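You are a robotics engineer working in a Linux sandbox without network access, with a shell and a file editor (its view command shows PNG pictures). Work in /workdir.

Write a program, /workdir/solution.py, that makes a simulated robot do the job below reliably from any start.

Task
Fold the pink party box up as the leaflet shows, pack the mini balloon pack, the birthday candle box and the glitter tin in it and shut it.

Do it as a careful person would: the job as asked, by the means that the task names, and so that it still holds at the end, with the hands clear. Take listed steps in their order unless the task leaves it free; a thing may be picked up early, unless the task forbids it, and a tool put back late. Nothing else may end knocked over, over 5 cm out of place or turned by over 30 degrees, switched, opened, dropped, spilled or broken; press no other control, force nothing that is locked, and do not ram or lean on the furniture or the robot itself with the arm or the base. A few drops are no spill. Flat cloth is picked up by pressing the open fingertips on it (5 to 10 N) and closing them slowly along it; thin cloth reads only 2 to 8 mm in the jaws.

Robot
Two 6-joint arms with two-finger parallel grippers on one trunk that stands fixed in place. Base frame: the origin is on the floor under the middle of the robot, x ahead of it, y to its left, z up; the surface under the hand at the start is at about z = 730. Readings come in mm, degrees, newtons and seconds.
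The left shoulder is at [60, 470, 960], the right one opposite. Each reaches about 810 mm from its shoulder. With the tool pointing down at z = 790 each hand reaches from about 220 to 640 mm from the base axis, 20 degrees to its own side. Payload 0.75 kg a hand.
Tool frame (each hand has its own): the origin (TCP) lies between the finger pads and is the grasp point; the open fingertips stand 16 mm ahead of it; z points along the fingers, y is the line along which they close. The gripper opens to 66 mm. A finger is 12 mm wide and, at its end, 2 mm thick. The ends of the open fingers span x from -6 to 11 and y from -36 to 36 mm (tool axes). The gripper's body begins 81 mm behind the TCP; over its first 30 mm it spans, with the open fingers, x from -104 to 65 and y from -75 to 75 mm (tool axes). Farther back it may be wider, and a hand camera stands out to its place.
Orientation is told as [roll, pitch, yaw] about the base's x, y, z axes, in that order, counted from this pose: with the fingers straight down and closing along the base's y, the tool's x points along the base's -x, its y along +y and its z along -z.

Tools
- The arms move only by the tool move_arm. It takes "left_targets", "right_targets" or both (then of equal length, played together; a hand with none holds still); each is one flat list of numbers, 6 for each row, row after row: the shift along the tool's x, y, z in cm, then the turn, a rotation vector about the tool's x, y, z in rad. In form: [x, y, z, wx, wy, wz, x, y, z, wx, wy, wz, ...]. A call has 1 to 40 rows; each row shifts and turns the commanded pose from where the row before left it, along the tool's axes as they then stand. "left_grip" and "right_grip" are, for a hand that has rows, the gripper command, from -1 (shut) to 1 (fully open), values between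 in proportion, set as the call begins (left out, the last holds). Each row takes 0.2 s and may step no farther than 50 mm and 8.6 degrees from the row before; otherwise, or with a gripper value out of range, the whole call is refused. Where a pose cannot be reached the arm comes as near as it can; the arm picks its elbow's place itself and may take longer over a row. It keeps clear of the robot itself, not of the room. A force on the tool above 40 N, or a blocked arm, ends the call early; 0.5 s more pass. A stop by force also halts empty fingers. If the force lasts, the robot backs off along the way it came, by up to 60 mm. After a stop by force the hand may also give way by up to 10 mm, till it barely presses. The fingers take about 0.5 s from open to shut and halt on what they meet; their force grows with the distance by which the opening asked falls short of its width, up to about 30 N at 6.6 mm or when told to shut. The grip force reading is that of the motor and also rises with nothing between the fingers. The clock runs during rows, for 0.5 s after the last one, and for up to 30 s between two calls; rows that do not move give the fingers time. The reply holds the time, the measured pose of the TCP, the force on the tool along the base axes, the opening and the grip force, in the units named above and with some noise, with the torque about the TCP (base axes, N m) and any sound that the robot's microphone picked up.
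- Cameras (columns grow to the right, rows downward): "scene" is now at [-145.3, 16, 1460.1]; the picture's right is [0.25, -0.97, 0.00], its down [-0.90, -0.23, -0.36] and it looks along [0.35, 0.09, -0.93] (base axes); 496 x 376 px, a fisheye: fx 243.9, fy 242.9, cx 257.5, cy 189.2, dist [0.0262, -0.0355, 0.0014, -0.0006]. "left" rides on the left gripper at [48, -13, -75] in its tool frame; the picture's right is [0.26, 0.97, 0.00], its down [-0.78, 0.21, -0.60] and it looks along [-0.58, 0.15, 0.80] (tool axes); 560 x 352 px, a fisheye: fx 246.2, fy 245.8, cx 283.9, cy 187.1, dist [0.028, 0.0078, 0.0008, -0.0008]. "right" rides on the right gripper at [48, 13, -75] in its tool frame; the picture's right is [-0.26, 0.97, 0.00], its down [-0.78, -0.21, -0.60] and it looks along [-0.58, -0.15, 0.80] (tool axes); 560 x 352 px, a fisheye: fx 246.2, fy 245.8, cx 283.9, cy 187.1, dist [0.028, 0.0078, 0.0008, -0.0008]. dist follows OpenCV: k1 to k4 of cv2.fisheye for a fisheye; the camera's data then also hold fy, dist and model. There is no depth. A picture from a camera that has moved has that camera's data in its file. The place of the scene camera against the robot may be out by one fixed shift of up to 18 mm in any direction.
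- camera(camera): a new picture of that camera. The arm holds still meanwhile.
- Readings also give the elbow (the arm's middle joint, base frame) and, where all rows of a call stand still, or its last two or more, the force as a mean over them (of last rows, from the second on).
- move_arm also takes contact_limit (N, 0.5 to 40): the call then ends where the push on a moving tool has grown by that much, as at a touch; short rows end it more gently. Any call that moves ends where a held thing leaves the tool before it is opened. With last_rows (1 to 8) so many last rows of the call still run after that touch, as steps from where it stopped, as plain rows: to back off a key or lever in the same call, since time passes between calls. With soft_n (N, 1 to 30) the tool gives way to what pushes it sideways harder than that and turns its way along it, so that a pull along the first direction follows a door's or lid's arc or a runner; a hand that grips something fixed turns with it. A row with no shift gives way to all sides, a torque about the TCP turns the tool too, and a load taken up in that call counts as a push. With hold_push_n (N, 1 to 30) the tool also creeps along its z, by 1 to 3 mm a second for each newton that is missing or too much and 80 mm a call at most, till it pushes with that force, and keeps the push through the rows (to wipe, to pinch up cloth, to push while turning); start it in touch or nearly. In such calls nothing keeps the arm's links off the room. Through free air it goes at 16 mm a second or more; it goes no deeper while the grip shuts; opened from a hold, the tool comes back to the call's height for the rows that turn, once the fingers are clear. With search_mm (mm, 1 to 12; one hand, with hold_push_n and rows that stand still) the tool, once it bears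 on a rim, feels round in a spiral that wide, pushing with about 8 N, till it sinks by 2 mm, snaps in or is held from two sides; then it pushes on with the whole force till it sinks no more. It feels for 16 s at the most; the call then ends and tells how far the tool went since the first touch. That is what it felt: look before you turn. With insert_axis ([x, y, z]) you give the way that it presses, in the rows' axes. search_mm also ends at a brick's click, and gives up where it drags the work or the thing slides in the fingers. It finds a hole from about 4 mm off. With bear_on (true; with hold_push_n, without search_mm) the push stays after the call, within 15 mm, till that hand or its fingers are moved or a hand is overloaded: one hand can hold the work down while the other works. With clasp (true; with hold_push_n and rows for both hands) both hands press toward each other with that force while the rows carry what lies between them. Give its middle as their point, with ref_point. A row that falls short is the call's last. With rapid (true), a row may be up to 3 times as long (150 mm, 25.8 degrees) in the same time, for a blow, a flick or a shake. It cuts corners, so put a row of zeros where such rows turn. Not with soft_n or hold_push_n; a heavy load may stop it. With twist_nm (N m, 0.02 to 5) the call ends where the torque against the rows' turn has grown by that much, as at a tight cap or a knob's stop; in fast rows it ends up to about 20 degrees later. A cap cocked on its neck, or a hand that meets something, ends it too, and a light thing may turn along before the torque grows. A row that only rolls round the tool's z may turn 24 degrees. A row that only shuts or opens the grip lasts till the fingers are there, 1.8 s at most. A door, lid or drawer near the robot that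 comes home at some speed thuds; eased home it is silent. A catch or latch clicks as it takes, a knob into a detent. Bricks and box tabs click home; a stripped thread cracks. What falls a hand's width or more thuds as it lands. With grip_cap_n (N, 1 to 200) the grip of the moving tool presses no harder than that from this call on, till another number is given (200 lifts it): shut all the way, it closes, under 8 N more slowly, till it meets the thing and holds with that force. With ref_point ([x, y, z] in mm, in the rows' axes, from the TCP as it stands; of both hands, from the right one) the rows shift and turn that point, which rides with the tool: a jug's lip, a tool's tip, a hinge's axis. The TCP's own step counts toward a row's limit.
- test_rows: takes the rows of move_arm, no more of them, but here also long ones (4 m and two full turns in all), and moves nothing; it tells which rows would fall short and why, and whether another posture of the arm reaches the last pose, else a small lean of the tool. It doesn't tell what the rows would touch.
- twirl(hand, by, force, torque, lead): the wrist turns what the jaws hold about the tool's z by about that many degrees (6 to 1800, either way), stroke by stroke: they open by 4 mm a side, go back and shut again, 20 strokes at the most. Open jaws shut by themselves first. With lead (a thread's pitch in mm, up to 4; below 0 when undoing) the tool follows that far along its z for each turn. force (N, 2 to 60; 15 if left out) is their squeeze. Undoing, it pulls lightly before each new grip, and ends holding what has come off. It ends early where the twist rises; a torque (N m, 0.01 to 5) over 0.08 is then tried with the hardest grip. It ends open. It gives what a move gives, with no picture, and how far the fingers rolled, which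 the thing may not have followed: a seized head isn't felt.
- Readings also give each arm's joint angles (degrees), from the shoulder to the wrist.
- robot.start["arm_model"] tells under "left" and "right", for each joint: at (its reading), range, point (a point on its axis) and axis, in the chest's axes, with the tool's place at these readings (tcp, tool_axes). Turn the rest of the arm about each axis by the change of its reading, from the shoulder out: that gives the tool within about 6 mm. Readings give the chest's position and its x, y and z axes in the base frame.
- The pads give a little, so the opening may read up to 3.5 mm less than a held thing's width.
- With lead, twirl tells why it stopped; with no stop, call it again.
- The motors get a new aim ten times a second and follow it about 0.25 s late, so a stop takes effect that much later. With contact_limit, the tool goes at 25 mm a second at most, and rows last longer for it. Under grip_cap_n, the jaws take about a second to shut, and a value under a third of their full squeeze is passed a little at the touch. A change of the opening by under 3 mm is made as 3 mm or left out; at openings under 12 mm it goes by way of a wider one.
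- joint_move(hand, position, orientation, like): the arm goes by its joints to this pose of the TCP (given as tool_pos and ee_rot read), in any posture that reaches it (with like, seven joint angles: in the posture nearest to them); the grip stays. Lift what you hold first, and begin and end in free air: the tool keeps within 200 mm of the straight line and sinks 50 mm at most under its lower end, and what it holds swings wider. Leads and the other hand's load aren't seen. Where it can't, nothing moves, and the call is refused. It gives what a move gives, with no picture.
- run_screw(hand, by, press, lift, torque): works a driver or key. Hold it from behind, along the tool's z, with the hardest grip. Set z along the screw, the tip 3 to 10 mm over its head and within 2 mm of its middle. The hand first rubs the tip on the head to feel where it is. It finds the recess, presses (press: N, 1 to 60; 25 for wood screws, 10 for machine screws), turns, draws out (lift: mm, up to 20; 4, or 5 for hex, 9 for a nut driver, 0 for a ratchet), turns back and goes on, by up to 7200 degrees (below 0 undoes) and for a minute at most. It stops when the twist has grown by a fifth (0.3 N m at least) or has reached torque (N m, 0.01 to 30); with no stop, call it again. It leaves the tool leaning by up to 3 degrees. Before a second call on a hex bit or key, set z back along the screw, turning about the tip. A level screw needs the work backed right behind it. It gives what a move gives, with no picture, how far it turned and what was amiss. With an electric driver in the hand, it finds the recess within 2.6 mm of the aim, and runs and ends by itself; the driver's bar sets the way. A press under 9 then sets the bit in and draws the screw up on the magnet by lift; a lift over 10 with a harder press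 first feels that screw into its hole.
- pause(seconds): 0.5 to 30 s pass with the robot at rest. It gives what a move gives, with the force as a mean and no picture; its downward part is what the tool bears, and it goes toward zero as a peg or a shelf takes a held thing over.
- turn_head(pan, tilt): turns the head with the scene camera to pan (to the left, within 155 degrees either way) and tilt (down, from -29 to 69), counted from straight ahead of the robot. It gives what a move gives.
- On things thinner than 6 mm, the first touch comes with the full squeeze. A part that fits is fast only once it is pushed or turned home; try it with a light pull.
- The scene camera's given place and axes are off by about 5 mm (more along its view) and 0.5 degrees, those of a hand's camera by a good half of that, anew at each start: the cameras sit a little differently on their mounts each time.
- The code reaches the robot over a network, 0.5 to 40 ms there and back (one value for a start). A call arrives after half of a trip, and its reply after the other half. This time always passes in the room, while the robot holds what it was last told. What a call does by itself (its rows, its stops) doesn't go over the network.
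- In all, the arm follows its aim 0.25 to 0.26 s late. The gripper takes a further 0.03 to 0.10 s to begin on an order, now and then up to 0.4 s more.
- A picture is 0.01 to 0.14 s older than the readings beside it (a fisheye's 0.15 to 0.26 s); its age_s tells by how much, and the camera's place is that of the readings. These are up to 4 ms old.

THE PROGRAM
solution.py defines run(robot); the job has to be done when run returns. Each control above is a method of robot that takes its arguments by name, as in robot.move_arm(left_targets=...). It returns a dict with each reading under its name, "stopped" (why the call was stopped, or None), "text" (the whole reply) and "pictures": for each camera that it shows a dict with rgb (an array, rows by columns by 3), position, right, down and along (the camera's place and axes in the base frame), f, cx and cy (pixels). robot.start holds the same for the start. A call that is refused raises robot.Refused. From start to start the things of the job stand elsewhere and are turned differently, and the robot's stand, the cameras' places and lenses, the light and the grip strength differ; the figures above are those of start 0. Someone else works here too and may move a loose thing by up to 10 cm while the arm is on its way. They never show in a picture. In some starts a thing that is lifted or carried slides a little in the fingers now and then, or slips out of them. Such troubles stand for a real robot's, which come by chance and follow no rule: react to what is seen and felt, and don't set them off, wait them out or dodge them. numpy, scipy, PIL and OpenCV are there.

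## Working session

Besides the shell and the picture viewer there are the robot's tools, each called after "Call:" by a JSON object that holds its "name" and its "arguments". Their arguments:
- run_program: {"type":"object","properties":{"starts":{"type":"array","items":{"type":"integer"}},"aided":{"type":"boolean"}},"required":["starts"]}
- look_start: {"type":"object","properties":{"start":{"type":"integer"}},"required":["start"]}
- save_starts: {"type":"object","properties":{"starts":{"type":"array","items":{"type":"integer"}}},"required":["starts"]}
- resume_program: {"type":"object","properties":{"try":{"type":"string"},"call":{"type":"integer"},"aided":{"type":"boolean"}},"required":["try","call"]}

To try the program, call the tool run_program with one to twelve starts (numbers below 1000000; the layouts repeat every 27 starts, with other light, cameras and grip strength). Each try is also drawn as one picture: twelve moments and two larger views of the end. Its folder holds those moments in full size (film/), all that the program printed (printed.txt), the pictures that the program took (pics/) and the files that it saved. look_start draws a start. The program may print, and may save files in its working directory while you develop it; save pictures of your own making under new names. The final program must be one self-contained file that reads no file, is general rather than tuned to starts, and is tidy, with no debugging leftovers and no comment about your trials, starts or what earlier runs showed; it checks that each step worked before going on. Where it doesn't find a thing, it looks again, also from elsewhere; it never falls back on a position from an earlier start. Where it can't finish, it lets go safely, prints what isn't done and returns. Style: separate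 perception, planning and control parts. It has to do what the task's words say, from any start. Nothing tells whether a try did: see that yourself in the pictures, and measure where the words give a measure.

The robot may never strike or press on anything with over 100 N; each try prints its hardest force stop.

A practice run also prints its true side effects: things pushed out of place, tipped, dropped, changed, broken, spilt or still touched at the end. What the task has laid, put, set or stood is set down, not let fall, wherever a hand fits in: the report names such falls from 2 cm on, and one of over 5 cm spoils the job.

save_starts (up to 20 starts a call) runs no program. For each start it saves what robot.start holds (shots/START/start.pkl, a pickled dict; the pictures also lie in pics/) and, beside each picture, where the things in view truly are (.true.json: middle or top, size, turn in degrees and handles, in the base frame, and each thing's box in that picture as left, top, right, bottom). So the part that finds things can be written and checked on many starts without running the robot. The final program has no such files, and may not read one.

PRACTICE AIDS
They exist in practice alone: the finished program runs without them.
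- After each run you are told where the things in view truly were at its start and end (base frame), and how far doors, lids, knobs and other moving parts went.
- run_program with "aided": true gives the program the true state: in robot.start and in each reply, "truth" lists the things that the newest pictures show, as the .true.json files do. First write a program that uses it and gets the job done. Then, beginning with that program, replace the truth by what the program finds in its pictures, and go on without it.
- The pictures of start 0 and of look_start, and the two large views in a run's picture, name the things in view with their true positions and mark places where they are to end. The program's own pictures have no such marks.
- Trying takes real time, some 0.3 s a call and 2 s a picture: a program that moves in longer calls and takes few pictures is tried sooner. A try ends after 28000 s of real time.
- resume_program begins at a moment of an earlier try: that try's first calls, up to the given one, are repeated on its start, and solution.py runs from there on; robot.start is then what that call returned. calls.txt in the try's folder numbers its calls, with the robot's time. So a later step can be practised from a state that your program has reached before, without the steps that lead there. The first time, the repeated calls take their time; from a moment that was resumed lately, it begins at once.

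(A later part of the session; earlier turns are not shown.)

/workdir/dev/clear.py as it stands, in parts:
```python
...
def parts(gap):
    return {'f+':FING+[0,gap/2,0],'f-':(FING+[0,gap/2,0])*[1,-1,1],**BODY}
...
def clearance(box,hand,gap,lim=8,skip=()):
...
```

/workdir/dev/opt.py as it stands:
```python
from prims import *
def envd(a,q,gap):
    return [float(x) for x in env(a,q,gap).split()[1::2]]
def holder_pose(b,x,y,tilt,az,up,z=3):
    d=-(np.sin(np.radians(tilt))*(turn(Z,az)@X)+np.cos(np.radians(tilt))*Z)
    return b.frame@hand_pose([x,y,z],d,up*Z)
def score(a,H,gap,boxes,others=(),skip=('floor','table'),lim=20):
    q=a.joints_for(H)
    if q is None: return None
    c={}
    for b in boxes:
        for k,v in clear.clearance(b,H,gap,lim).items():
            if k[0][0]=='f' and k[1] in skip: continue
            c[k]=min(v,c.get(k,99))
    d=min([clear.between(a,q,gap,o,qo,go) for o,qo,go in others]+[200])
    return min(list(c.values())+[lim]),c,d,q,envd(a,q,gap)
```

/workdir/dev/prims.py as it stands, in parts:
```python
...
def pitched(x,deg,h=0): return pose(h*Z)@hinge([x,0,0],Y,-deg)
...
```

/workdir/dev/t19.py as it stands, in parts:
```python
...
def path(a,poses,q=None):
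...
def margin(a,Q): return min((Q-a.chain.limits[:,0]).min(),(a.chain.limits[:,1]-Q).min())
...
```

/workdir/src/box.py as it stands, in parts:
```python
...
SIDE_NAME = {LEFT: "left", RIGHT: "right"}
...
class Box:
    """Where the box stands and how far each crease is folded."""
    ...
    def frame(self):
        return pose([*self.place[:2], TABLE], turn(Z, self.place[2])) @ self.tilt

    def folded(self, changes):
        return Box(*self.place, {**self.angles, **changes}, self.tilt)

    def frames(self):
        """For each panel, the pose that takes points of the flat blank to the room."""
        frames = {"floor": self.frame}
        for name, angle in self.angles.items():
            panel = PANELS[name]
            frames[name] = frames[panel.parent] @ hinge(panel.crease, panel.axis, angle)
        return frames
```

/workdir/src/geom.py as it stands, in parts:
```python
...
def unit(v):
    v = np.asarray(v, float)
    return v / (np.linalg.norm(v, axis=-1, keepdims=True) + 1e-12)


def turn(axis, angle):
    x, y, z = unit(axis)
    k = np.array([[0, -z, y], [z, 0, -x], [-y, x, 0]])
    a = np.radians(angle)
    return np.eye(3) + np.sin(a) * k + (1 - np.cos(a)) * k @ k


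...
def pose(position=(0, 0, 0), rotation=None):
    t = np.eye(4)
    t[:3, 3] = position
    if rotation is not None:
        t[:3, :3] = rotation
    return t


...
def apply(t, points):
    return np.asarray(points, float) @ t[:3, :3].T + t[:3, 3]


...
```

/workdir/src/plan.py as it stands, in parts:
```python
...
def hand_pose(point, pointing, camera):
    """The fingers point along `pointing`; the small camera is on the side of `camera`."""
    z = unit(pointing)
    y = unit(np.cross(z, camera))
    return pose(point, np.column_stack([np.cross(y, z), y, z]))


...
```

Call:
{"name": "resume_program", "arguments": {"try": "runs/041_start9", "call": 47, "aided": true}}

```text
start 9: the program ran to its end; ended at 142 s after 32 calls; force stops 0; side effects: none; picture: runs/042_start9/film.png
truly, at the start (base frame, mm): pink party box middle [358.0, 220.0, 731.0], turned -92.0 degrees; mini balloon pack middle [347.0, -141.0, 747.0], turned 90.0 degrees; pink party box inside top [362.0, 220.0, 733.0], turned -92.0 degrees; birthday candle box middle [517.0, -151.0, 747.0], turned 83.0 degrees; glitter tin middle [432.0, -146.0, 747.0], turned 86.0 degrees; pink party box back wall middle [437.0, 218.0, 731.0], turned to -0.0 degrees (shut 90.0, open 0.0); pink party box right back ear middle [433.0, 116.0, 731.0], turned to 0.0 degrees (shut 90.0, open 0.0); pink party box front wall middle [280.0, 222.0, 731.0], turned to 0.0 degrees (shut 90.0, open 0.0); pink party box right outer wall middle [355.0, 109.0, 731.0], turned to -0.0 degrees (shut 90.0, open 0.0); pink party box left back ear middle [439.0, 320.0, 731.0], turned to 0.0 degrees (shut 90.0, open 0.0); pink party box left outer wall middle [362.0, 331.0, 731.0], turned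 to -0.0 degrees (shut 90.0, open 0.0); pink party box lid middle [515.0, 215.0, 731.0], turned to -0.0 degrees (shut 90.0, open 0.0); pink party box right wall top middle [354.0, 78.0, 731.0], turned to -0.0 degrees (shut 90.0, open 0.0); pink party box right front ear middle [278.0, 120.0, 731.0], turned to -0.0 degrees (shut 90.0, open 0.0); pink party box left wall top middle [362.0, 362.0, 731.0], turned to -0.0 degrees (shut 90.0, open 0.0); pink party box right lid wing middle [513.0, 124.0, 731.0], turned to 0.0 degrees (shut 90.0, open 0.0)
truly, at the end (base frame, mm): pink party box middle [361.0, 202.0, 731.0], turned -84.0 degrees; mini balloon pack middle [347.0, -141.0, 747.0], turned 90.0 degrees; pink party box inside top [365.0, 202.0, 733.0], turned -84.0 degrees; birthday candle box middle [517.0, -151.0, 747.0], turned 83.0 degrees; glitter tin middle [432.0, -146.0, 747.0], turned 86.0 degrees; pink party box left lid wing middle [427.0, 301.0, 834.0], turned to 0.2 degrees (shut 90.0, open 0.0); pink party box left back ear middle [408.0, 309.0, 757.0], turned to -0.2 degrees (shut 90.0, open 0.0); pink party box left wall top middle [347.0, 343.0, 732.0], turned to -0.0 degrees (shut 90.0, open 0.0); pink party box left outer wall middle [350.0, 312.0, 732.0], turned to 0.5 degrees (shut 90.0, open 0.0); pink party box left inner wall middle [344.0, 373.0, 732.0], turned to -0.0 degrees (shut 90.0, open 0.0); pink party box left front ear middle [295.0, 298.0, 757.0], turned to -1.1 degrees (shut 90.0, open 0.0); pink party box lid middle [436.0, 209.0, 834.0], turned to 0.4 degrees (shut 90.0, open 0.0); pink party box back wall middle [419.0, 208.0, 758.0], turned to 76.5 degrees (shut 90.0, open 0.0); pink party box tuck flap middle [453.0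, 211.0, 905.0], turned to 0.3 degrees (shut 90.0, open 0.0); pink party box front wall middle [305.0, 196.0, 758.0], turned to 80.4 degrees (shut 90.0, open 0.0); pink party box right lid wing middle [446.0, 118.0, 834.0], turned to 0.3 degrees (shut 90.0, open 0.0)
truly, parts that move: pink party box back wall turns from 90 (shut) to 0 (open) degrees: -0 at the start, -0 to 133.6 on the way, 76.5 at the end; pink party box right back ear turns from 90 (shut) to 0 (open) degrees: 0 at the start, 0 to 0.4 on the way, 0.4 at the end; pink party box front wall turns from 90 (shut) to 0 (open) degrees: 0 at the start, 0 to 138.1 on the way, 80.4 at the end; pink party box right outer wall turns from 90 (shut) to 0 (open) degrees: -0 at the start, -5.1 to 2.7 on the way, 0.9 at the end; pink party box left back ear turns from 90 (shut) to 0 (open) degrees: 0 at the start, -0.6 to 0.6 on the way, -0.2 at the end; pink party box left outer wall turns from 90 (shut) to 0 (open) degrees: -0 at the start, -0.1 to 0.6 on the way, 0.5 at the end; pink party box lid turns from 90 (shut) to 0 (open) degrees: -0 at the start, -0 to 0.7 on the way, 0.4 at the end; pink party box right wall top turns from 90 (shut) to 0 (open) degrees: -0 at the start, -0.4 to 15.2 on the way, 3.8 at the end
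tip in right outer wall [48. -9.  3.] abs -4 pivot [362.0, -17.0, 924.0] g2.1 F [-2.  0. -5.] {'row': -5, 'fw': 81, 'lbe': 0, 'lid': 0} t 21
tip in back wall [44. 71.  5.] abs 21 pivot [375.0, 78.0, 942.0] g55.8 F [ 2. -0.  4.] {'bw': 0, 'fw': 81, 'lbe': 0, 'lid': 1} t 22
tip in back wall [43. 71.  0.] abs 23 pivot [375.0, 78.0, 944.0] g2.1 F [2. 1. 4.] {'bw': 0, 'fw': 81, 'lbe': 1, 'lid': 0} t 22
tip in right inner wall [12. -8.  2.] abs 0 pivot [385.0, -74.0, 923.0] g1.8 F [ 6.  3. -2.] {'riw': 0, 'fw': 81, 'lbe': 0, 'lid': 0} t 22
tip in right inner wall [13. -6. -1.] abs 114 pivot [385.0, -73.0, 924.0] g1.8 F [ -6. -14.  -1.] {'riw': 98, 'fw': 81, 'lbe': -1, 'lid': 0} t 21
pre [-10.2 -140.1 203.4] e [1.2 -3.9 -0.6] g2 F [-10 -10 -1] row=3 rwt=15 riw=98 bw=1 [330 60 22] t21
off [-32.8 -189.4 256.8] e [0.4 -1.9 -1.1] g40 F [9 2 -1] row=1 rwt=4 riw=48 bw=0 [330 60 22] t21
tip in back wall [43. 71.  0.] abs 35 pivot [365.0, 186.0, 796.0] g2.1 F [-1. -0.  3.] {'bw': 0, 'fw': 81, 'lbe': 0, 'lid': 0} t 35
tip in back wall [43. 72.  1.] abs 40 pivot [383.0, 187.0, 740.0] g2.4 F [2. 1. 5.] {'bw': 35, 'fw': 81, 'lbe': 0, 'lid': 0} t 5
tip in back wall [44. 71.  1.] abs 86 pivot [403.0, 202.0, 736.0] g2.4 F [ 5.  0. -0.] {'bw': 84, 'fw': 81, 'lbe': 0, 'lid': 0} t 3
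tip in back wall [43. 71.  0.] abs 118 pivot [411.0, 209.0, 736.0] g2.1 F [2. 2. 5.] {'bw': 116, 'fw': 80, 'lbe': 0, 'lid': 0} t 2
tip in back wall [43. 72.  1.] abs 134 pivot [411.0, 209.0, 735.0] g2.1 F [ 5. -0.  4.] {'bw': 133, 'fw': 80, 'lbe': 0, 'lid': 0} t 2
off [56.0 126.6 93.7] e [-2.4 -0.5 -0.5] g40 F [6 -2 -7] bw=76 fw=80 lbe=-0 llw=0 lid=0 rbe=0? [361 202 6] t0
```

```bash
cd /workdir; tail -2 runs/042_start9/calls.txt; ls runs/042_start9/pics | tail -3; python3 -c "
from PIL import Image
im=Image.open('runs/042_start9/film.png'); print(im.size); im.crop((0,400,1280,1000)).save('v/a.png')"
```

```text
78 141.7 s move_arm
79 141.7 s camera
092_scene.png
097_scene.json
097_scene.png
(1280, 1000)
```

View /workdir/v/a.png

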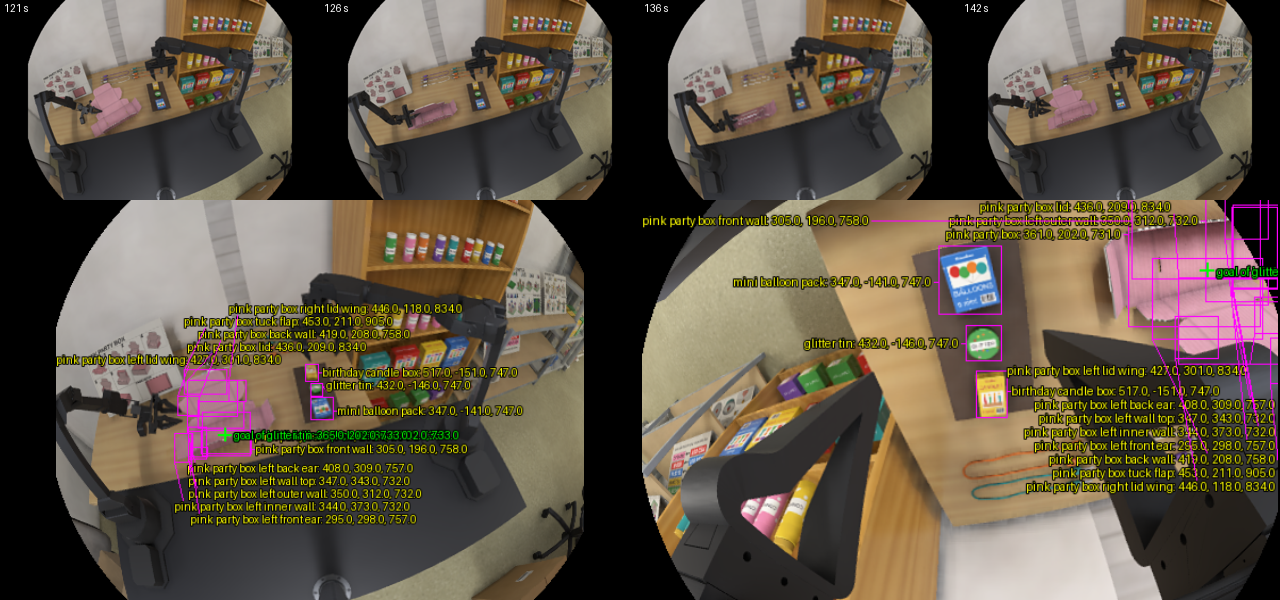

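```bash
cd /workdir; cat >> src/plan.py <<'E'


def slant(side, outward, ahead=0.0):
    """Downward; the wrist stands out to one side of the box and towards its lid by these angles."""
    return -unit([np.tan(np.radians(ahead)), side * np.tan(np.radians(outward)), 1])


def ear_push(box, side, end, angle, outward=35.0, away=0.0):
    """Shut fingertips on the outer face of an ear that is folded by `angle`."""
    name = f"{SIDE_NAME[side]} {end} ear"
    sign = 1 if end == "back" else -1
    clear = np.interp(angle, [0, 70], [9, 3]) + away
    point = apply(box.folded({name: angle}).frames()[name], [sign * 65.5, side * 116, -clear])
    ahead = np.interp(angle, [0, 60, 140], [0, -5, -27] if end == "back" else [-10, -5, 5])
    return hand_pose(point, box.frame[:3, :3] @ slant(side, outward, ahead), box.frame[:3, 0])


def rolled(box, side, outer, fold):
    """The box with a side wall raised by `outer` and folded over at its top by `fold`."""
    name = SIDE_NAME[side]
    top = np.interp(fold, [0, 180], [0, 90])
    return box.folded({name + " outer wall": outer, name + " wall top": top, name + " inner wall": fold - top})


def roll_push(box, side, outer, fold, gap, away=0.0):
    """Open jaws; the finger that is nearer to the box pushes the inner wall from outside."""
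    slope = outer + fold
    outward = np.interp(slope, [60, 130, 200], [0, 40, 38]) if fold <= 115 else 90 - outer + (180 - fold) / 2
    inner = rolled(box, side, outer, fold).frames()[SIDE_NAME[side] + " inner wall"]
    pointing = box.frame[:3, :3] @ slant(side, outward)
    hand = hand_pose((0, 0, 0), pointing, box.frame[:3, 0])
    across = hand[:3, 1] * np.sign(hand[:3, 1] @ box.frame[:3, 1] * side)
    if slope < 113 - outward:
        tip = apply(inner, [-14, side * 199, 0]) + 10 * pointing + (5.5 + away) * across
    else:
        tip = apply(inner, [-14, side * 188, -1])
    return pose(tip + across * gap / 2) @ hand
E
cat > dev/t20.py <<'E'
from t19 import *
A={'front wall':80,'back wall':77,'right wall top':4,'right inner wall':48,'left inner wall':29}
def worst(a,P,B,gap,skip=()):
    c={}
    for h,b in zip(P,B):
        for k,v in clear.clearance(b,h,gap,14,skip).items(): c[k]=min(v,c.get(k,99))
    Q=path(a,P)
    if Q is None: return clear.fmt(c)+' NO IK'
    return clear.fmt(c)+' q %s %s env %s'%(Q.min(0).round(),Q.max(0).round(),np.min([envd(a,q,gap) for q in Q],0))
if __name__=='__main__':
  for place in((335,155,0),(335,155,15)):
    print(place)
    for a,m in((L,1),(R,-1)):
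        b=Box(*place,A); s=SIDE_NAME[m]
        for end in('front','back'):
            ps=np.linspace(0,140,15); n=f'{s} {end} ear'
            for o in(25,35):
                print(n,o,worst(a,[ear_push(b,m,end,p,o) for p in ps],[b.folded({n:p}) for p in ps],0))
            b=b.folded({n:85})
        b0=29 if m==1 else 52
        S=[(0,f) for f in np.linspace(b0,75,5)]+[(5+80*t,75+40*t) for t in np.linspace(0,1,11)]
        print('sweep',worst(a,[roll_push(b,m,o,f,66) for o,f in S],[rolled(b,m,o,f) for o,f in S],66))
        for o,f in((87,135),(89,160),(90,180)):
            gp=10+86*np.sin(np.radians(180-f)/2); print('sq',worst(a,[roll_push(b,m,o,f,gp)],[rolled(b,m,o,f)],gp))
E
cd dev; python3 t20.py
```

```text
(335, 155, 0)
left front ear 25 f+/lfe:-12 d405/platform:-8 f-/lfe:-3 f-/low:11 f-/table:12 f+/low:12 f+/table:13 q [ 28.  17. 130.  58.  17.  88.] [ 33.  23. 152. 127.  26. 157.] env [149.   0. 201.]
left front ear 35 f+/lfe:-9 d405/platform:-8 f-/lfe:-0 f-/low:11 f-/table:12 f+/low:12 f+/table:13 q [ 21.  21. 134.  81.  29.  80.] [ 28.  25. 154. 125.  32. 130.] env [142.   0. 202.]
left back ear 25 f+/lbe:-14 rail/llw:-13 f-/lbe:-3 f-/lfe:-1 cam/llw:4 f+/llw:6 f+/lfe:6 d405/platform:9 f-/low:11 f+/low:11 f-/table:12 rail/lid:12 f+/table:13 NO IK
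left back ear 35 f+/lbe:-11 rail/llw:-8 f-/lbe:-1 f-/lfe:0 f+/lfe:5 f-/low:10 f+/low:11 f-/table:12 d405/platform:12 f+/table:13 q [ 13.  24. 122.  67.  25.  67.] [ 34.  31. 140. 154.  36. 132.] env [ 50.  20. 201.]
sweep f+/liw:-1 f-/table:6 f-/low:8 f-/lfe:9 f-/floor:11 NO IK
sq f-/low:-0 f-/lfe:-0 f+/liw:1 f-/floor:11 f-/table:13 f-/lbe:13 q [ 32.  22. 132.  64.  23. 151.] [ 32.  22. 132.  64.  23. 151.] env [151.  38. 194.]
sq f-/lfe:-2 f-/low:-1 f+/liw:1 f-/floor:11 f-/lwt:12 f-/lbe:13 f-/table:13 f+/lwt:13 q [  39.   22.  127.   21.   24. -162.] [  39.   22.  127.   21.   24. -162.] env [159.  42. 194.]
sq f-/lfe:-2 f-/low:-1 f+/liw:1 f-/lwt:5 f-/liw:6 f+/lwt:6 f+/lfe:7 f+/low:8 f+/floor:11 f-/floor:11 f-/lbe:12 f+/table:14 f-/table:14 q [  43.   25.  122.    1.   32. -140.] [  43.   25.  122.    1.   32. -140.] env [166.  44. 176.]
right front ear 25 f-/rfe:-12 d405/platform:-8 f+/rfe:-3 f+/row:11 f+/table:12 f-/row:12 f-/table:13 q [  61.   42.   61.    2.   20. -136.] [  67.   56.   93.   22.   46. -116.] env [299.   0.  21.]
right front ear 35 f-/rfe:-9 d405/platform:-8 f+/rfe:-0 rail/riw:4 f+/riw:8 f+/row:11 f+/table:12 f-/row:12 f-/table:13 q [  59.   41.   72.   40.    8. -172.] [  65.   53.  100.   58.   34. -155.] env [310.   0.  12.]
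right back ear 25 f-/rbe:-14 rail/rlw:-13 f+/rbe:-3 f+/rfe:-1 cam/rlw:4 f-/rlw:6 f-/rfe:6 d405/platform:9 f+/row:11 f-/row:11 f+/table:12 rail/lid:12 f-/table:13 q [  51.   50.   64.  -29.   29. -146.] [ 67.  55.  74.  22.  44. -89.] env [282.  17.  23.]
right back ear 35 f-/rbe:-11 rail/rlw:-8 f+/rbe:-1 rail/riw:-0 f+/rfe:0 f-/rfe:5 f+/riw:6 f+/row:10 f-/row:11 f+/table:12 d405/platform:12 f-/table:13 q [  49.   48.   73.  -31.   13. -167.] [ 64.  53.  82.  43.  35. -84.] env [282.  20.  11.]
sweep f-/riw:-1 f+/table:6 f+/row:8 f+/rfe:9 f+/floor:11 NO IK
sq f+/row:-0 f+/rfe:-0 f-/riw:1 f+/floor:11 f+/table:13 f+/rbe:13 q [  61.   53.   66.   18.   41. -134.] [  61.   53.   66.   18.   41. -134.] env [297.  40.  44.]
sq f+/rfe:-2 f+/row:-1 f-/riw:1 f+/floor:11 f+/rwt:12 f+/rbe:13 f+/table:13 f-/rwt:13 q [  63.   62.   47.    5.   63. -122.] [  63.   62.   47.    5.   63. -122.] env [286.  42.  54.]
sq f+/rfe:-2 f+/row:-1 f-/riw:1 f+/rwt:5 f+/riw:6 f-/rwt:6 f-/rfe:7 f-/row:8 f-/floor:11 f+/floor:11 f+/rbe:12 f+/table:14 f-/table:14 NO IK
(335, 155, 15)
left front ear 25 f+/lfe:-12 rail/platform:-8 motor/platform:-8 d405/platform:-8 f-/lfe:-3 f-/platform:0 f+/platform:8 f-/low:11 f-/table:12 f+/low:12 f+/table:13 NO IK
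left front ear 35 f+/lfe:-9 rail/platform:-8 motor/platform:-8 d405/platform:-8 f-/platform:-1 f-/lfe:-0 f+/platform:6 f-/low:11 f-/table:12 f+/low:12 f+/table:13 q [ 32.  20. 141. 111.  25.  74.] [ 44.  23. 160. 165.  36. 119.] env [179.   0. 193.]
left back ear 25 f+/lbe:-14 rail/llw:-13 d405/platform:-8 f-/lbe:-3 f-/lfe:-1 cam/llw:4 f+/llw:6 f+/lfe:6 f-/low:11 f+/low:11 f-/table:12 rail/lid:12 f+/table:13 NO IK
left back ear 35 f+/lbe:-11 rail/llw:-8 d405/platform:-8 f-/lbe:-1 f-/lfe:0 f+/lfe:5 f-/low:10 f+/low:11 f-/table:12 f+/table:13 NO IK
sweep d405/platform:-8 f+/liw:-1 f-/table:6 f-/low:8 f-/lfe:9 f-/floor:11 NO IK
sq f-/low:-0 f-/lfe:-0 f+/liw:1 d405/platform:3 f-/floor:11 f-/table:13 f-/lbe:13 q [ 38.  19. 138.  85.  13. 148.] [ 38.  19. 138.  85.  13. 148.] env [180.  11. 188.]
sq f-/lfe:-2 f-/low:-1 f+/liw:1 f-/floor:11 f-/lwt:12 d405/platform:12 f-/lbe:13 f-/table:13 f+/lwt:13 q [  43.   21.  130.   17.   19. -140.] [  43.   21.  130.   17.   19. -140.] env [183.  20. 186.]
sq f-/lfe:-2 f-/low:-1 f+/liw:1 f-/lwt:5 f-/liw:6 f+/lwt:6 f+/lfe:7 f+/low:8 f+/floor:11 f-/floor:11 f-/lbe:12 f+/table:14 f-/table:14 q [  46.   24.  124.    1.   31. -122.] [  46.   24.  124.    1.   31. -122.] env [186.  25. 168.]
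right front ear 25 f-/rfe:-12 f+/rfe:-3 d405/platform:4 f+/row:11 f+/table:12 f-/row:12 f-/table:13 q [  56.   43.   50.   24.   26. -159.] [  60.   61.   90.   26.   58. -153.] env [283.  12.   9.]
right front ear 35 f-/rfe:-9 f+/rfe:-0 rail/riw:4 d405/platform:5 f+/riw:8 f+/row:11 f+/table:12 f-/row:12 f-/table:13 NO IK
right back ear 25 f-/rbe:-14 rail/rlw:-13 f+/rbe:-3 f+/rfe:-1 cam/rlw:4 f-/rlw:6 f-/rfe:6 f+/row:11 f-/row:11 f+/table:12 rail/lid:12 f-/table:13 NO IK
right back ear 35 f-/rbe:-11 rail/rlw:-8 f+/rbe:-1 rail/riw:-0 f+/rfe:0 f-/rfe:5 f+/riw:6 f+/row:10 f-/row:11 f+/table:12 f-/table:13 NO IK
sweep f-/riw:-1 f+/table:6 f+/row:8 f+/rfe:9 f+/floor:11 NO IK
sq f+/row:-0 f+/rfe:-0 f-/riw:1 f+/floor:11 f+/table:13 f+/rbe:13 q [  57.   58.   56.   24.   52. -154.] [  57.   58.   56.   24.   52. -154.] env [290.  73.  40.]
sq f+/rfe:-2 f+/row:-1 f-/riw:1 f+/floor:11 f+/rwt:12 f+/rbe:13 f+/table:13 f-/rwt:13 q [  61.   67.   37.    7.   70. -140.] [  61.   67.   37.    7.   70. -140.] env [276.  66.  51.]
sq f+/rfe:-2 f+/row:-1 f-/riw:1 f+/rwt:5 f+/riw:6 f-/rwt:6 f-/rfe:7 f-/row:8 f-/floor:11 f+/floor:11 f+/rbe:12 f+/table:14 f-/table:14 NO IK
```

```bash
cd /workdir; cat > dev/t21.py <<'E'
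from t19 import *
from scipy.optimize import differential_evolution
import time
A={'front wall':80,'back wall':80,'right wall top':4,'right inner wall':48,'left inner wall':29}
def ori(b,m,o,a,spin): return hand_pose((0,0,0),b.frame[:3,:3]@slant(m,o,a),b.frame[:3,:3]@turn(Z,m*spin)@X)
def tip(b,m,end,p):
    n=f'{SIDE_NAME[m]} {end} ear'; return apply(b.folded({n:p}).frames()[n],[(1 if end=='back' else -1)*65.5,m*116,-np.interp(p,[0,70],[12,4])])
PT={k:v[::(5 if k[0]=='f' else 2)] for k,v in clear.parts(0).items()}
PP=np.vstack(list(PT.values())); isf=np.concatenate([np.full(len(v),k[0]=='f') for k,v in PT.items()]); far=PP[:,2]<-14
from scipy.spatial import cKDTree
def cloudbox(b,skip):
    P=[]
    for n,f in b.frames().items():
        if n in skip: continue
        o=PANELS[n].outline; G=np.mgrid[o[:,0].min():o[:,0].max()+.1:3,o[:,1].min():o[:,1].max()+.1:3].reshape(2,-1).T
        G=G[clear.sd2(o,G)<=.5]; P.append(apply(f,np.c_[G,np.full(len(G),1.5)]))
    return np.vstack(P)
def setup(place,m,end):
    b=Box(*place,A); s=SIDE_NAME[m]
    if end=='front': b=b.folded({s+' back ear':85})
    ps=np.linspace(0,140,8); n=f'{s} {end} ear'
    return b,ps,cKDTree(cloudbox(b,(n,))),[tip(b,m,end,p) for p in ps]
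def ev(x,a,m,end,S,v=False):
    b,ps,T,tips=S; f=ps/140
    P=[pose(t)@ori(b,m,x[0]+x[1]*u,x[2]+x[3]*u,x[4]+x[5]*u) for t,u in zip(tips,f)]
    Q=path(a,P)
    if Q is None: return 100
    W=np.vstack([apply(h,PP[far]) for h in P]); c=min(T.query(W,distance_upper_bound=30)[0].min()-1.5,25)
    h=W[:,2]-730
    e=min(np.hypot(np.maximum(490+.3*h-W[:,0],0),np.maximum(350-W[:,1],0)).min(),np.hypot(np.maximum(W[:,0]-177,0),np.maximum(W[:,2]-837,0)).min()-15,np.hypot(np.maximum(W[:,1]-8,0),np.maximum(W[:,2]-756,0)).min())
    nrm=np.array([.77*(1 if end=='front' else -1),.64*m,0]); ln=np.degrees(np.arcsin(-P[-1][:3,2]@b.frame[:3,:3]@nrm))
    s=[c,e,(abs(Q[:,4]).min()-15)*.8,margin(a,Q)-3,(Q[:,2].min()-40),ln]
    if v: print('  ',np.round(x),np.round(s),Q.min(0).round(),Q.max(0).round())
    return -min(min(s),16)-.05*np.minimum(s,25).mean()+.004*(abs(x[5])+abs(x[1])+abs(x[3]))
if __name__=='__main__':
  m=int(sys.argv[1]); a=L if m==1 else R
  for place in eval(sys.argv[2]):
    for end in('back','front'):
        S=setup(place,m,end); r=differential_evolution(ev,[(0,40),(-30,20),(-30,30),(-40,30),(-180,180),(-60,60)],args=(a,m,end,S),popsize=8,maxiter=25,seed=1,polish=False)
        print(m,place,end,round(r.fun,1)); ev(r.x,a,m,end,S,True)
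E
cd dev; (time python3 t21.py 1 "[(345,160,0),(345,160,-20)]" > /tmp/a.txt) 2>&1 | grep real & python3 t21.py -1 "[(345,155,0),(345,155,20)]" > /tmp/b.txt; wait; cat /tmp/a.txt /tmp/b.txt
```

```text
real	1m38.099s
1 (345, 160, 0) back -16.0
   [ 39.   7.   6. -28. 132. -11.] [15. 19. 18. 18. 75. 40.] [   9.   28.  115.   61.   37. -154.] [ 23.  35. 137. 124.  45. -84.]
1 (345, 160, 0) front -14.1
   [ 30.  12.  18. -18. -89.   5.] [13. 34. 17. 39. 92. 25.] [ 15.  26. 132.  55.  37.  29.] [ 23.  28. 136.  96.  40.  62.]
1 (345, 160, -20) back -14.6
   [ 36.   1. -23.  -0. -20. -21.] [15. 17. 14. 32. 76. 38.] [ 13.  30. 116.  79.  32.  57.] [ 23.  35. 128.  95.  36.  89.]
1 (345, 160, -20) front -16.6
   [ 28.   8.   9.  -5. -24.  25.] [16. 74. 23. 36. 77. 24.] [ 16.  27. 117.  40.  43. 118.] [ 22.  31. 125.  55.  47. 135.]
-1 (345, 155, 0) back -9.9
   [ 20.   4. -27.   7.   9.  38.] [ 9. 12. 10. 10. 21. 30.] [ 60.  49.  61. -29.  27. -87.] [ 64.  57.  78. -13.  34. -66.]
-1 (345, 155, 0) front -13.7
   [ 17.  13.  17. -16. -11.   1.] [13. 13. 17. 13. 26. 19.] [  56.   52.   66.   25.   36. -155.] [  61.   54.   70.   27.   58. -149.]
-1 (345, 155, 20) back -8.6
   [ 20.   6. -28.   4.  -2.  -1.] [ 8. 18.  8.  8. 18. 33.] [  54.   53.   58.   -0.   25. -150.] [  59.   59.   71.   10.   31. -146.]
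-1 (345, 155, 20) front -6.6
   [ 3. 20.  1. -5.  4. -0.] [ 9.  7. 30.  6.  8. 11.] [  58.   56.   48.    2.   52. -150.] [  61.   61.   58.   18.   66. -139.]
```

```bash
cd /workdir/dev; sed -i "s/for end in('back','front'):/for end in sys.argv[3:]:/" t21.py; python3 t21.py -1 "[(345,158,-20),(345,160,-40),(345,160,-60)]" back front > /tmp/a.txt & python3 t21.py -1 "[(375,158,-20),(375,160,-40),(345,150,40),(320,155,-10)]" back > /tmp/b.txt; wait; cat /tmp/a.txt /tmp/b.txt
```

```text
-1 (345, 158, -20) back -6.4
   [ 16.  13. -30.  11. 165.  41.] [ 9.  6. 15. 12. 27. 31.] [ 68.  51.  67. -41.  33.  97.] [ 70.  55.  75. -31.  48. 133.]
-1 (345, 158, -20) front -10.0
   [ 18.   5.  18. -16.   3.   8.] [ 9. 10. 22. 10. 19. 16.] [  63.   49.   59.    4.   42. -117.] [ 67.  57.  76.  28.  44. -90.]
-1 (345, 160, -40) back -2.9
   [ 23.   3. -13.   7. 117.  55.] [ 2.  3. 19. 11. 21. 21.] [ 69.  47.  61. -32.  39.  66.] [ 72.  56.  80. -21.  43. 113.]
-1 (345, 160, -40) front -4.1
   [  6.  12.  20. -15. -31.  54.] [ 6.  4. 29.  4.  5. 16.] [  67.   55.   45.   -2.   51. -117.] [ 70.  63.  62.  20.  56. -51.]
-1 (345, 160, -60) back 0.5
   [ 10.  12.  27. -23. 161. -11.] [-1.  3. 14.  9. 15. 11.] [ 60.  46.  55. -16.  32.  67.] [ 70.  58.  86.  35.  49. 106.]
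-1 (345, 160, -60) front 14.6
   [ 37.   3.  13.  -1. 140.  -1.] [ -1. -15.  11.   8.  22.  32.] [ 76.  52.  62. -49.  28. 129.] [ 83.  59.  75. -43.  33. 140.]
-1 (375, 158, -20) back -6.9
   [ 17.   9. -30.  10. 174.  -0.] [ 6.  7. 20.  8. 17. 31.] [ 65.  52.  57. -40.  40.  97.] [ 68.  59.  71. -26.  46. 108.]
-1 (375, 160, -40) back -9.5
   [ 20.  19. -24.   8. 147. -21.] [ 9. 10. 15. 11. 26. 34.] [ 69.  53.  66. -50.  34.  94.] [ 73.  56.  70. -36.  55.  96.]
-1 (345, 150, 40) back 100.0
-1 (320, 155, -10) back -8.5
   [  7.  17. -30.   8. 162.  28.] [ 8.  8. 16. 12. 26. 31.] [ 68.  51.  66. -37.  35.  77.] [ 71.  55.  73. -28.  53. 109.]
```

```bash
cd /workdir; cat runs/035_start9/solution.py; cat runs/035_start9/printed.txt | cut -c1-150; cat dev/flat.py dev/cal3.py dev/cam.py
```

```text
import sys,time; sys.path.insert(0,'/workdir/dev')
from prims import *
def run(robot):
    g=Rig(robot); L,R=g.left,g.right; g.shot('scene'); n='front wall'
    drag(g,L,[28,0])
    lift(g,L,n,30,Y,top=57,v=False)
    lift(g,L,n,30,Y,top=52,theta=g.box.angles[n],v=False)
    pinch_flap(g,L,n,30,Y,r=20)
    if not .3<L.gap<5 and not g.dry: return
    tow(g,L,(350,205,25)); g.move(L,[L.goal,L.goal,backed(L.goal,70)],gap=50); g.assume(**{n:57}); g.show('towed',L,n)
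    lift(g,L,'back wall',-87,Y,top=55,length=53,inset=9,hold=35); g.assume(**{'back wall':31})
    at=pinch_flap(g,L,n,30,Y,r=20)
    g.move(L,[at(x) for x in np.linspace(85,136,8)[1:]],spin=35); wait(g,8); g.show('over',L,n,'back wall')
    g.move(L,[at(x) for x in np.linspace(136,85,8)[1:]],spin=35)
    g.move(L,[L.goal,L.goal,backed(L.goal,70)],gap=50); g.assume(**{n:81}); g.show('off',L,n,'back wall')
    back_wall(g,L,(400,205,0))
drag [44.3 0.6 54.2] e [1.8 1.3 0.7] g66 F [0 1 -5]  [378 217 -2] t0
off [-75.9 30.7 78.3] e [-3.6 0.3 -1.7] g66 F [-1 -0 -6] fw=27 [374 217 -2] t0
off [-71.8 29.9 75.5] e [-3.3 -2.2 -0.3] g66 F [-0 -0 -6] fw=60 [373 216 -1] t0
by [-56.4 29.8 22.5] e [-0.6 -0.2 1.0] g60 F [2 -0 3] fw=60 [373 216 -1] t0
pinch [-54.3 31.1 24.4] e [-1.0 -0.8 2.0] g2 F [-0 0 1] fw=84 [370 215 -1] t0
towed [-65.7 32.6 91.8] e [0.2 1.4 -0.4] g50 F [0 1 -7] fw=60 [356 207 24] t0
land z0.3 A8.3/3.0 B2.5/0.4 F19
pinch A7.1/3.0 B-2.0/0.1 F22 60.0
roll A3.7/10.7 B-58.6/10.7 F4 0.0 0.6
off [73.4 89.2 79.3] e [1.5 1.9 0.1] g66 F [1 -0 -6] bw=1 [354 204 24] t0
Traceback (most recent call last):
  File "solution.py", line 11, in run
    lift(g,L,'back wall',-87,Y,top=55,length=53,inset=9,hold=35); g.assume(**{'back wall':31})
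    ~~~~^^^^^^^^^^^^^^^^^^^^^^^^^^^^^^^^^^^^^^^^^^^^^^^^^^^^^^^^
  File "/workdir/dev/prims.py", line 27, in lift
    if g.box.angles[name]<8: raise Trouble('lift failed')
                             ^^^^^^^^^^^^^^^^^^^^^^^^^^^^
geom.Trouble: lift failed
import sys;sys.path.insert(0,'/workdir/dev')
from cam import *; from base import *; from rect import rect
from scipy.optimize import least_squares
from scipy.ndimage import map_coordinates
OUT=[(-106.3,0),(-106.3,80),(-104.5,80),(-104,100),(-90,125),(-58,125),(-54.5,121),(-54,125),(-53,125),(-53,138.3),(-49.5,138.3),(-46,197),(46,197),(49.5,138.3),(53,138.3),(53,125),(58,125),(90,125),(104,100),(104.5,76),(109,74),(114,86),(123,96),(136,107),(152,117),(184,117),(198,72),(206,72),(206,67),(236,67),(249,61),(254.7,48),(254.7,0)]
HALF=[(-106.3,14,-106.3,76),(-104.5,84,-104.2,97),(-101.5,104.5,-92,121.5),(-87,125,-61,125),(-53,128,-53,136),(-49,148,-46.3,193),(-42,197,-12,197),(12,197,42,197),(46.3,193,49,148),(53,136,53,128),(61,125,87,125),(92,121.5,101.5,104.5),(104.2,97,104.4,90),(124,97,136,107),(137,108,149,115.3),(156,117,181,117),(185.3,113,197,76),(211,67,234,67),(254.7,44,254.7,1)]
def pts(H):
    P=[];N=[];I=[]
    for k,(x0,y0,x1,y1) in enumerate(H):
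        n=max(2,int(np.hypot(x1-x0,y1-y0)/3)); t=np.linspace(0,1,n)[:,None]
        p=np.array([x0,y0])*(1-t)+np.array([x1,y1])*t; d=np.array([x1-x0,y1-y0]);d=d/np.linalg.norm(d); nn=np.array([-d[1],d[0]])
        for m in(1,-1):
            P.append(p*[1,m]);N.append(np.tile(nn*[1,m],(n,1)));I+= [k]*n
    P=np.vstack(P);N=np.vstack(N)
    return np.c_[P,np.full(len(P),3.)],np.c_[N,np.zeros(len(N))],np.array(I)
def pinkness(rgb):
    f=rgb.astype(np.float32)+1; s=f.sum(2)
    return (f[...,2]-f[...,1])/s, (f[...,0]-f[...,1])/s, s/3
def coarse(c,cen,yaw):
    s=0.25; im=rect(c,cen,yaw,s=s,X=(-200,340),Y=(-280,280)); b,r,v=pinkness(im)
    ev=np.where(v<65,0,np.where((b>-0.02)&(r>0.06),1,-1)).astype(np.float32); best=(-1e9,)
    poly=np.array(OUT+[(x,-y) for x,y in OUT[::-1]])
    for a in range(-8,9,2):
        p=poly@Rz(a)[:2,:2].T; t=np.zeros((int(440*s),int(460*s)),np.uint8)
        cv2.fillPoly(t,[np.int32(np.c_[230-p[:,1],290-p[:,0]]*s*16)],1,shift=4)
        m=cv2.matchTemplate(ev,t.astype(np.float32),cv2.TM_CCORR); _,mx,_,loc=cv2.minMaxLoc(m)
        if mx>best[0]: best=(mx,a,50-loc[1]/s,50-loc[0]/s)
    return best[1:]
def fit(c,Rb,tb,H=HALF,its=(14,9,6,4,3,2,2)):
    P,N,I=pts(H); b,r,v=pinkness(c['rgb']); b=cv2.GaussianBlur(b,(0,0),0.7)
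    a,dx,dy=coarse(c,tb,np.degrees(np.arctan2(Rb[1,0],Rb[0,0])))
    R=axes(c)@Rb@Rz(a); t=axes(c)@(tb+Rb@[dx,dy,0]-c['position'])
    for w in its:
        uv=projc(c,P@R.T+t); n=projc(c,(P+N*0.5)@R.T+t)-uv; sc=np.linalg.norm(n,axis=1)*2
        tg=projc(c,(P+np.cross(N,[0,0,1])*0.5)@R.T+t)-uv; nn=np.c_[-tg[:,1],tg[:,0]]; nn/=np.linalg.norm(nn,axis=1)[:,None]; sc=(nn*n).sum(1)*2; n=nn*np.sign(sc)[:,None]; sc=abs(sc)
        s=np.arange(-w-3,w+3.01,0.5); q=uv[:,None]+n[:,None]*s[None,:,None]
        g=lambda im:map_coordinates(im,[q[...,1],q[...,0]],order=1,cval=0)
        B=g(b);V=g(v);Rr=g(r)
        d=B[:,:-12]-B[:,12:]; ok=(np.minimum(V[:,:-12],V[:,12:])>60)&(Rr[:,:-12]>0.05)&(Rr[:,12:]>0.02)
        gr=B[:,4:-8]-B[:,8:-4]
        sco=np.where(ok&(d>0.05),gr,0); j=sco.argmax(1); good=(sco.max(1)>0.02)&(j>0)&(j<sco.shape[1]-1)
        j=np.clip(j,1,sco.shape[1]-2); a=np.arange(len(j)); y0,y1,y2=gr[a,j-1],gr[a,j],gr[a,j+1]
        off=s[6:-6][j]+0.5*np.clip(0.5*(y0-y2)/(y0-2*y1+y2-1e-9),-1,1); tgt=uv+n*off[:,None]
        if good.sum()<60: return None
        def res(x):
            Rn=Ro.from_rotvec(x[:3]).as_matrix()@R
            return ((projc(c,P[good]@Rn.T+t+x[3:])-tgt[good])*n[good]).sum(1)
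        sol=least_squares(res,np.zeros(6),loss='cauchy',f_scale=max(0.5,w/5),x_scale=[.01]*3+[1]*3)
        R=Ro.from_rotvec(sol.x[:3]).as_matrix()@R; t=t+sol.x[3:]
    e=res(np.zeros(6))
    c2=dict(c); A=R@Rb.T; c2['right'],c2['down'],c2['along']=A; c2['position']=tb-A.T@t
    facing=((Rb.T@(c2['position']-tb)-P)*N).sum(1)/np.linalg.norm(Rb.T@(c2['position']-tb)-P,axis=1)
    return dict(c=c2,e=e,P=P[good],N=N[good],n=n[good],tgt=tgt[good],I=I[good],sc=sc[good],facing=facing[good])
def things(o):
    t=o['truth']; t=t['things'] if isinstance(t,dict) else t
    return {x['name']:x for x in t}
if __name__=='__main__':
  for run in sys.argv[1:]:
    log=readlog(run); t=things(log[0][4])['pink party box']; Rb=Rz(t['yaw']+90);tb=np.array(t['centre'][:2]+[730.]); out=[]
    for n,tag,name,k,o in log:
        if name=='move_arm': last=o
        if name=='note:cmd': cmd=k
        if name=='camera':
            c=o['pictures'][k['camera']]; r=fit(c,Rb,tb)
            if r is None: continue
            r.update(side=k['camera'],last=last,c0={a:b for a,b in c.items() if a!='rgb'},cmd=cmd,num=n); r['c'].pop('rgb'); out.append(r)
    pickle.dump((log[0][4],Rb,tb,out),open(run+'/fits.pkl','wb'))
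    print(len(out),np.round([np.median(abs(r['e'])) for r in out],1),[len(r['e']) for r in out])
    I,e,f=[np.concatenate([r[k] for r in out]) for k in('I','e','facing')]; sc=np.concatenate([r['sc'] for r in out])
    print([round(float(np.median((-e/sc)[I==k])),2) for k in range(len(HALF))])
    print([round(float(np.median((-e/sc)[(f>a)&(f<a+.3)])),2) for a in np.arange(-.9,.9,.3)])
import sys;sys.path.insert(0,'/workdir/dev')
from cal1 import *
from cal2 import info
from scipy.sparse import lil_matrix
sets=[prep(rn,s) for rn in ['runs/006_start9','runs/006_start13'] for s in('left','right')]
H=np.array(HALF,float); nS=len(H)
def nominal(side):
    m=1 if side=='left' else -1
    al=np.array([-0.58,0.15*m,0.8]); ri=np.array([0.26*m,0.97,0]); return np.array([48,-13*m,-75.])
for K,D,Rc,pc,tb in sets:
    print(np.round(Rc.T,4).tolist())
    for r in D:
        r['Rb']=None
runs=[pickle.load(open(rn+'/fits.pkl','rb'))[1] for rn in ['runs/006_start9','runs/006_start13']]
for K,D,Rc,pc,tb in sets:
    for r in D:
        h=H[r['I']]; a=np.c_[r['P'][:,0],abs(r['P'][:,1])]; r['f']=np.linalg.norm(a-h[:,:2],axis=1)/np.linalg.norm(h[:,2:]-h[:,:2],axis=1)
def res(x,split=False):
    seg=x[:2*nS].reshape(-1,2); k=x[2*nS:2*nS+2]; o=[]
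    for i,(K,D,Rc,pc,tb) in enumerate(sets):
        y=x[2*nS+2+i*17:][:17]; Rb=Rz(y[15])@runs[i//2]; pc=nominal(D[0]['side']); oo=[]
        for r in D:
            p,R=K.fk(r['q']+y[:6]); p=p+y[12:15]; pp=p+R@(pc+y[6:9]); RR=R@Ro.from_rotvec(np.radians(y[9:12])).as_matrix()@Rc
            s=slice(None,None,2); I=r['I'][s]; f=r['f'][s]
            W=(r['P'][s]+r['N'][s]*(seg[I,0]*(1-f)+seg[I,1]*f+k[0]/r['sc'][s]+k[1]*np.maximum(r['facing'][s],0))[:,None])@Rb.T+tb
            c=dict(r['c0']); c['f']=c['f']*(1+y[16]/100); c['fy']=c['fy']*(1+y[16]/100)
            oo.append(((projc(c,(W-pp)@RR)-r['tgt'][s])*r['n'][s]).sum(1))
        if split: print(np.median(abs(np.concatenate(oo))).round(3),y)
        o+=oo+[y/np.array([5]*6+[4]*3+[.5]*3+[10]*3+[.3,1])]
    return np.concatenate(o+[seg.ravel()/3])
s=least_squares(res,np.zeros(2*nS+2+17*4),max_nfev=5,x_scale="jac")
s=least_squares(res,s.x,loss='soft_l1',f_scale=0.4,max_nfev=60,x_scale="jac")
res(s.x,True); print(s.x[2*nS:2*nS+2]); seg=s.x[:2*nS].reshape(-1,2)
d=H[:,2:]-H[:,:2]; d/=np.linalg.norm(d,axis=1)[:,None]; n=np.c_[-d[:,1],d[:,0]]
print(np.round(H+np.c_[n*seg[:,:1],n*seg[:,1:]],1).tolist())
import numpy as np, json, cv2
def load(path):
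    c=json.load(open(path[:-4]+'.json')); c['rgb']=cv2.imread(path)[:,:,::-1].copy(); return c
def axes(c): return np.array([c['right'],c['down'],c['along']],float)
def projc(c,q):
    r=np.hypot(q[...,0],q[...,1])+1e-9; th=np.arctan2(r,q[...,2]); k=c['dist']; t2=th*th
    d=th*(1+t2*(k[0]+t2*(k[1]+t2*(k[2]+t2*k[3]))))
    return np.stack([c['cx']+c['f']*d*q[...,0]/r,c['cy']+c['fy']*d*q[...,1]/r],-1)
def proj(c,P): return projc(c,(np.asarray(P,float)-c['position'])@axes(c).T)
def rayc(c,uv):
    uv=np.asarray(uv,float); x=(uv[...,0]-c['cx'])/c['f']; y=(uv[...,1]-c['cy'])/c['fy']; d=np.hypot(x,y)+1e-9; k=c['dist']; th=d.copy()
    for i in range(10):
        t2=th*th; th=d/(1+t2*(k[0]+t2*(k[1]+t2*(k[2]+t2*k[3]))))
    return np.stack([np.sin(th)*x/d,np.sin(th)*y/d,np.cos(th)],-1)
def ray(c,uv): return rayc(c,uv)@axes(c)
def onz(c,uv,z):
    d=ray(c,uv); p=np.array(c['position']); return p+d*((z-p[2])/d[...,2])[...,None]
```

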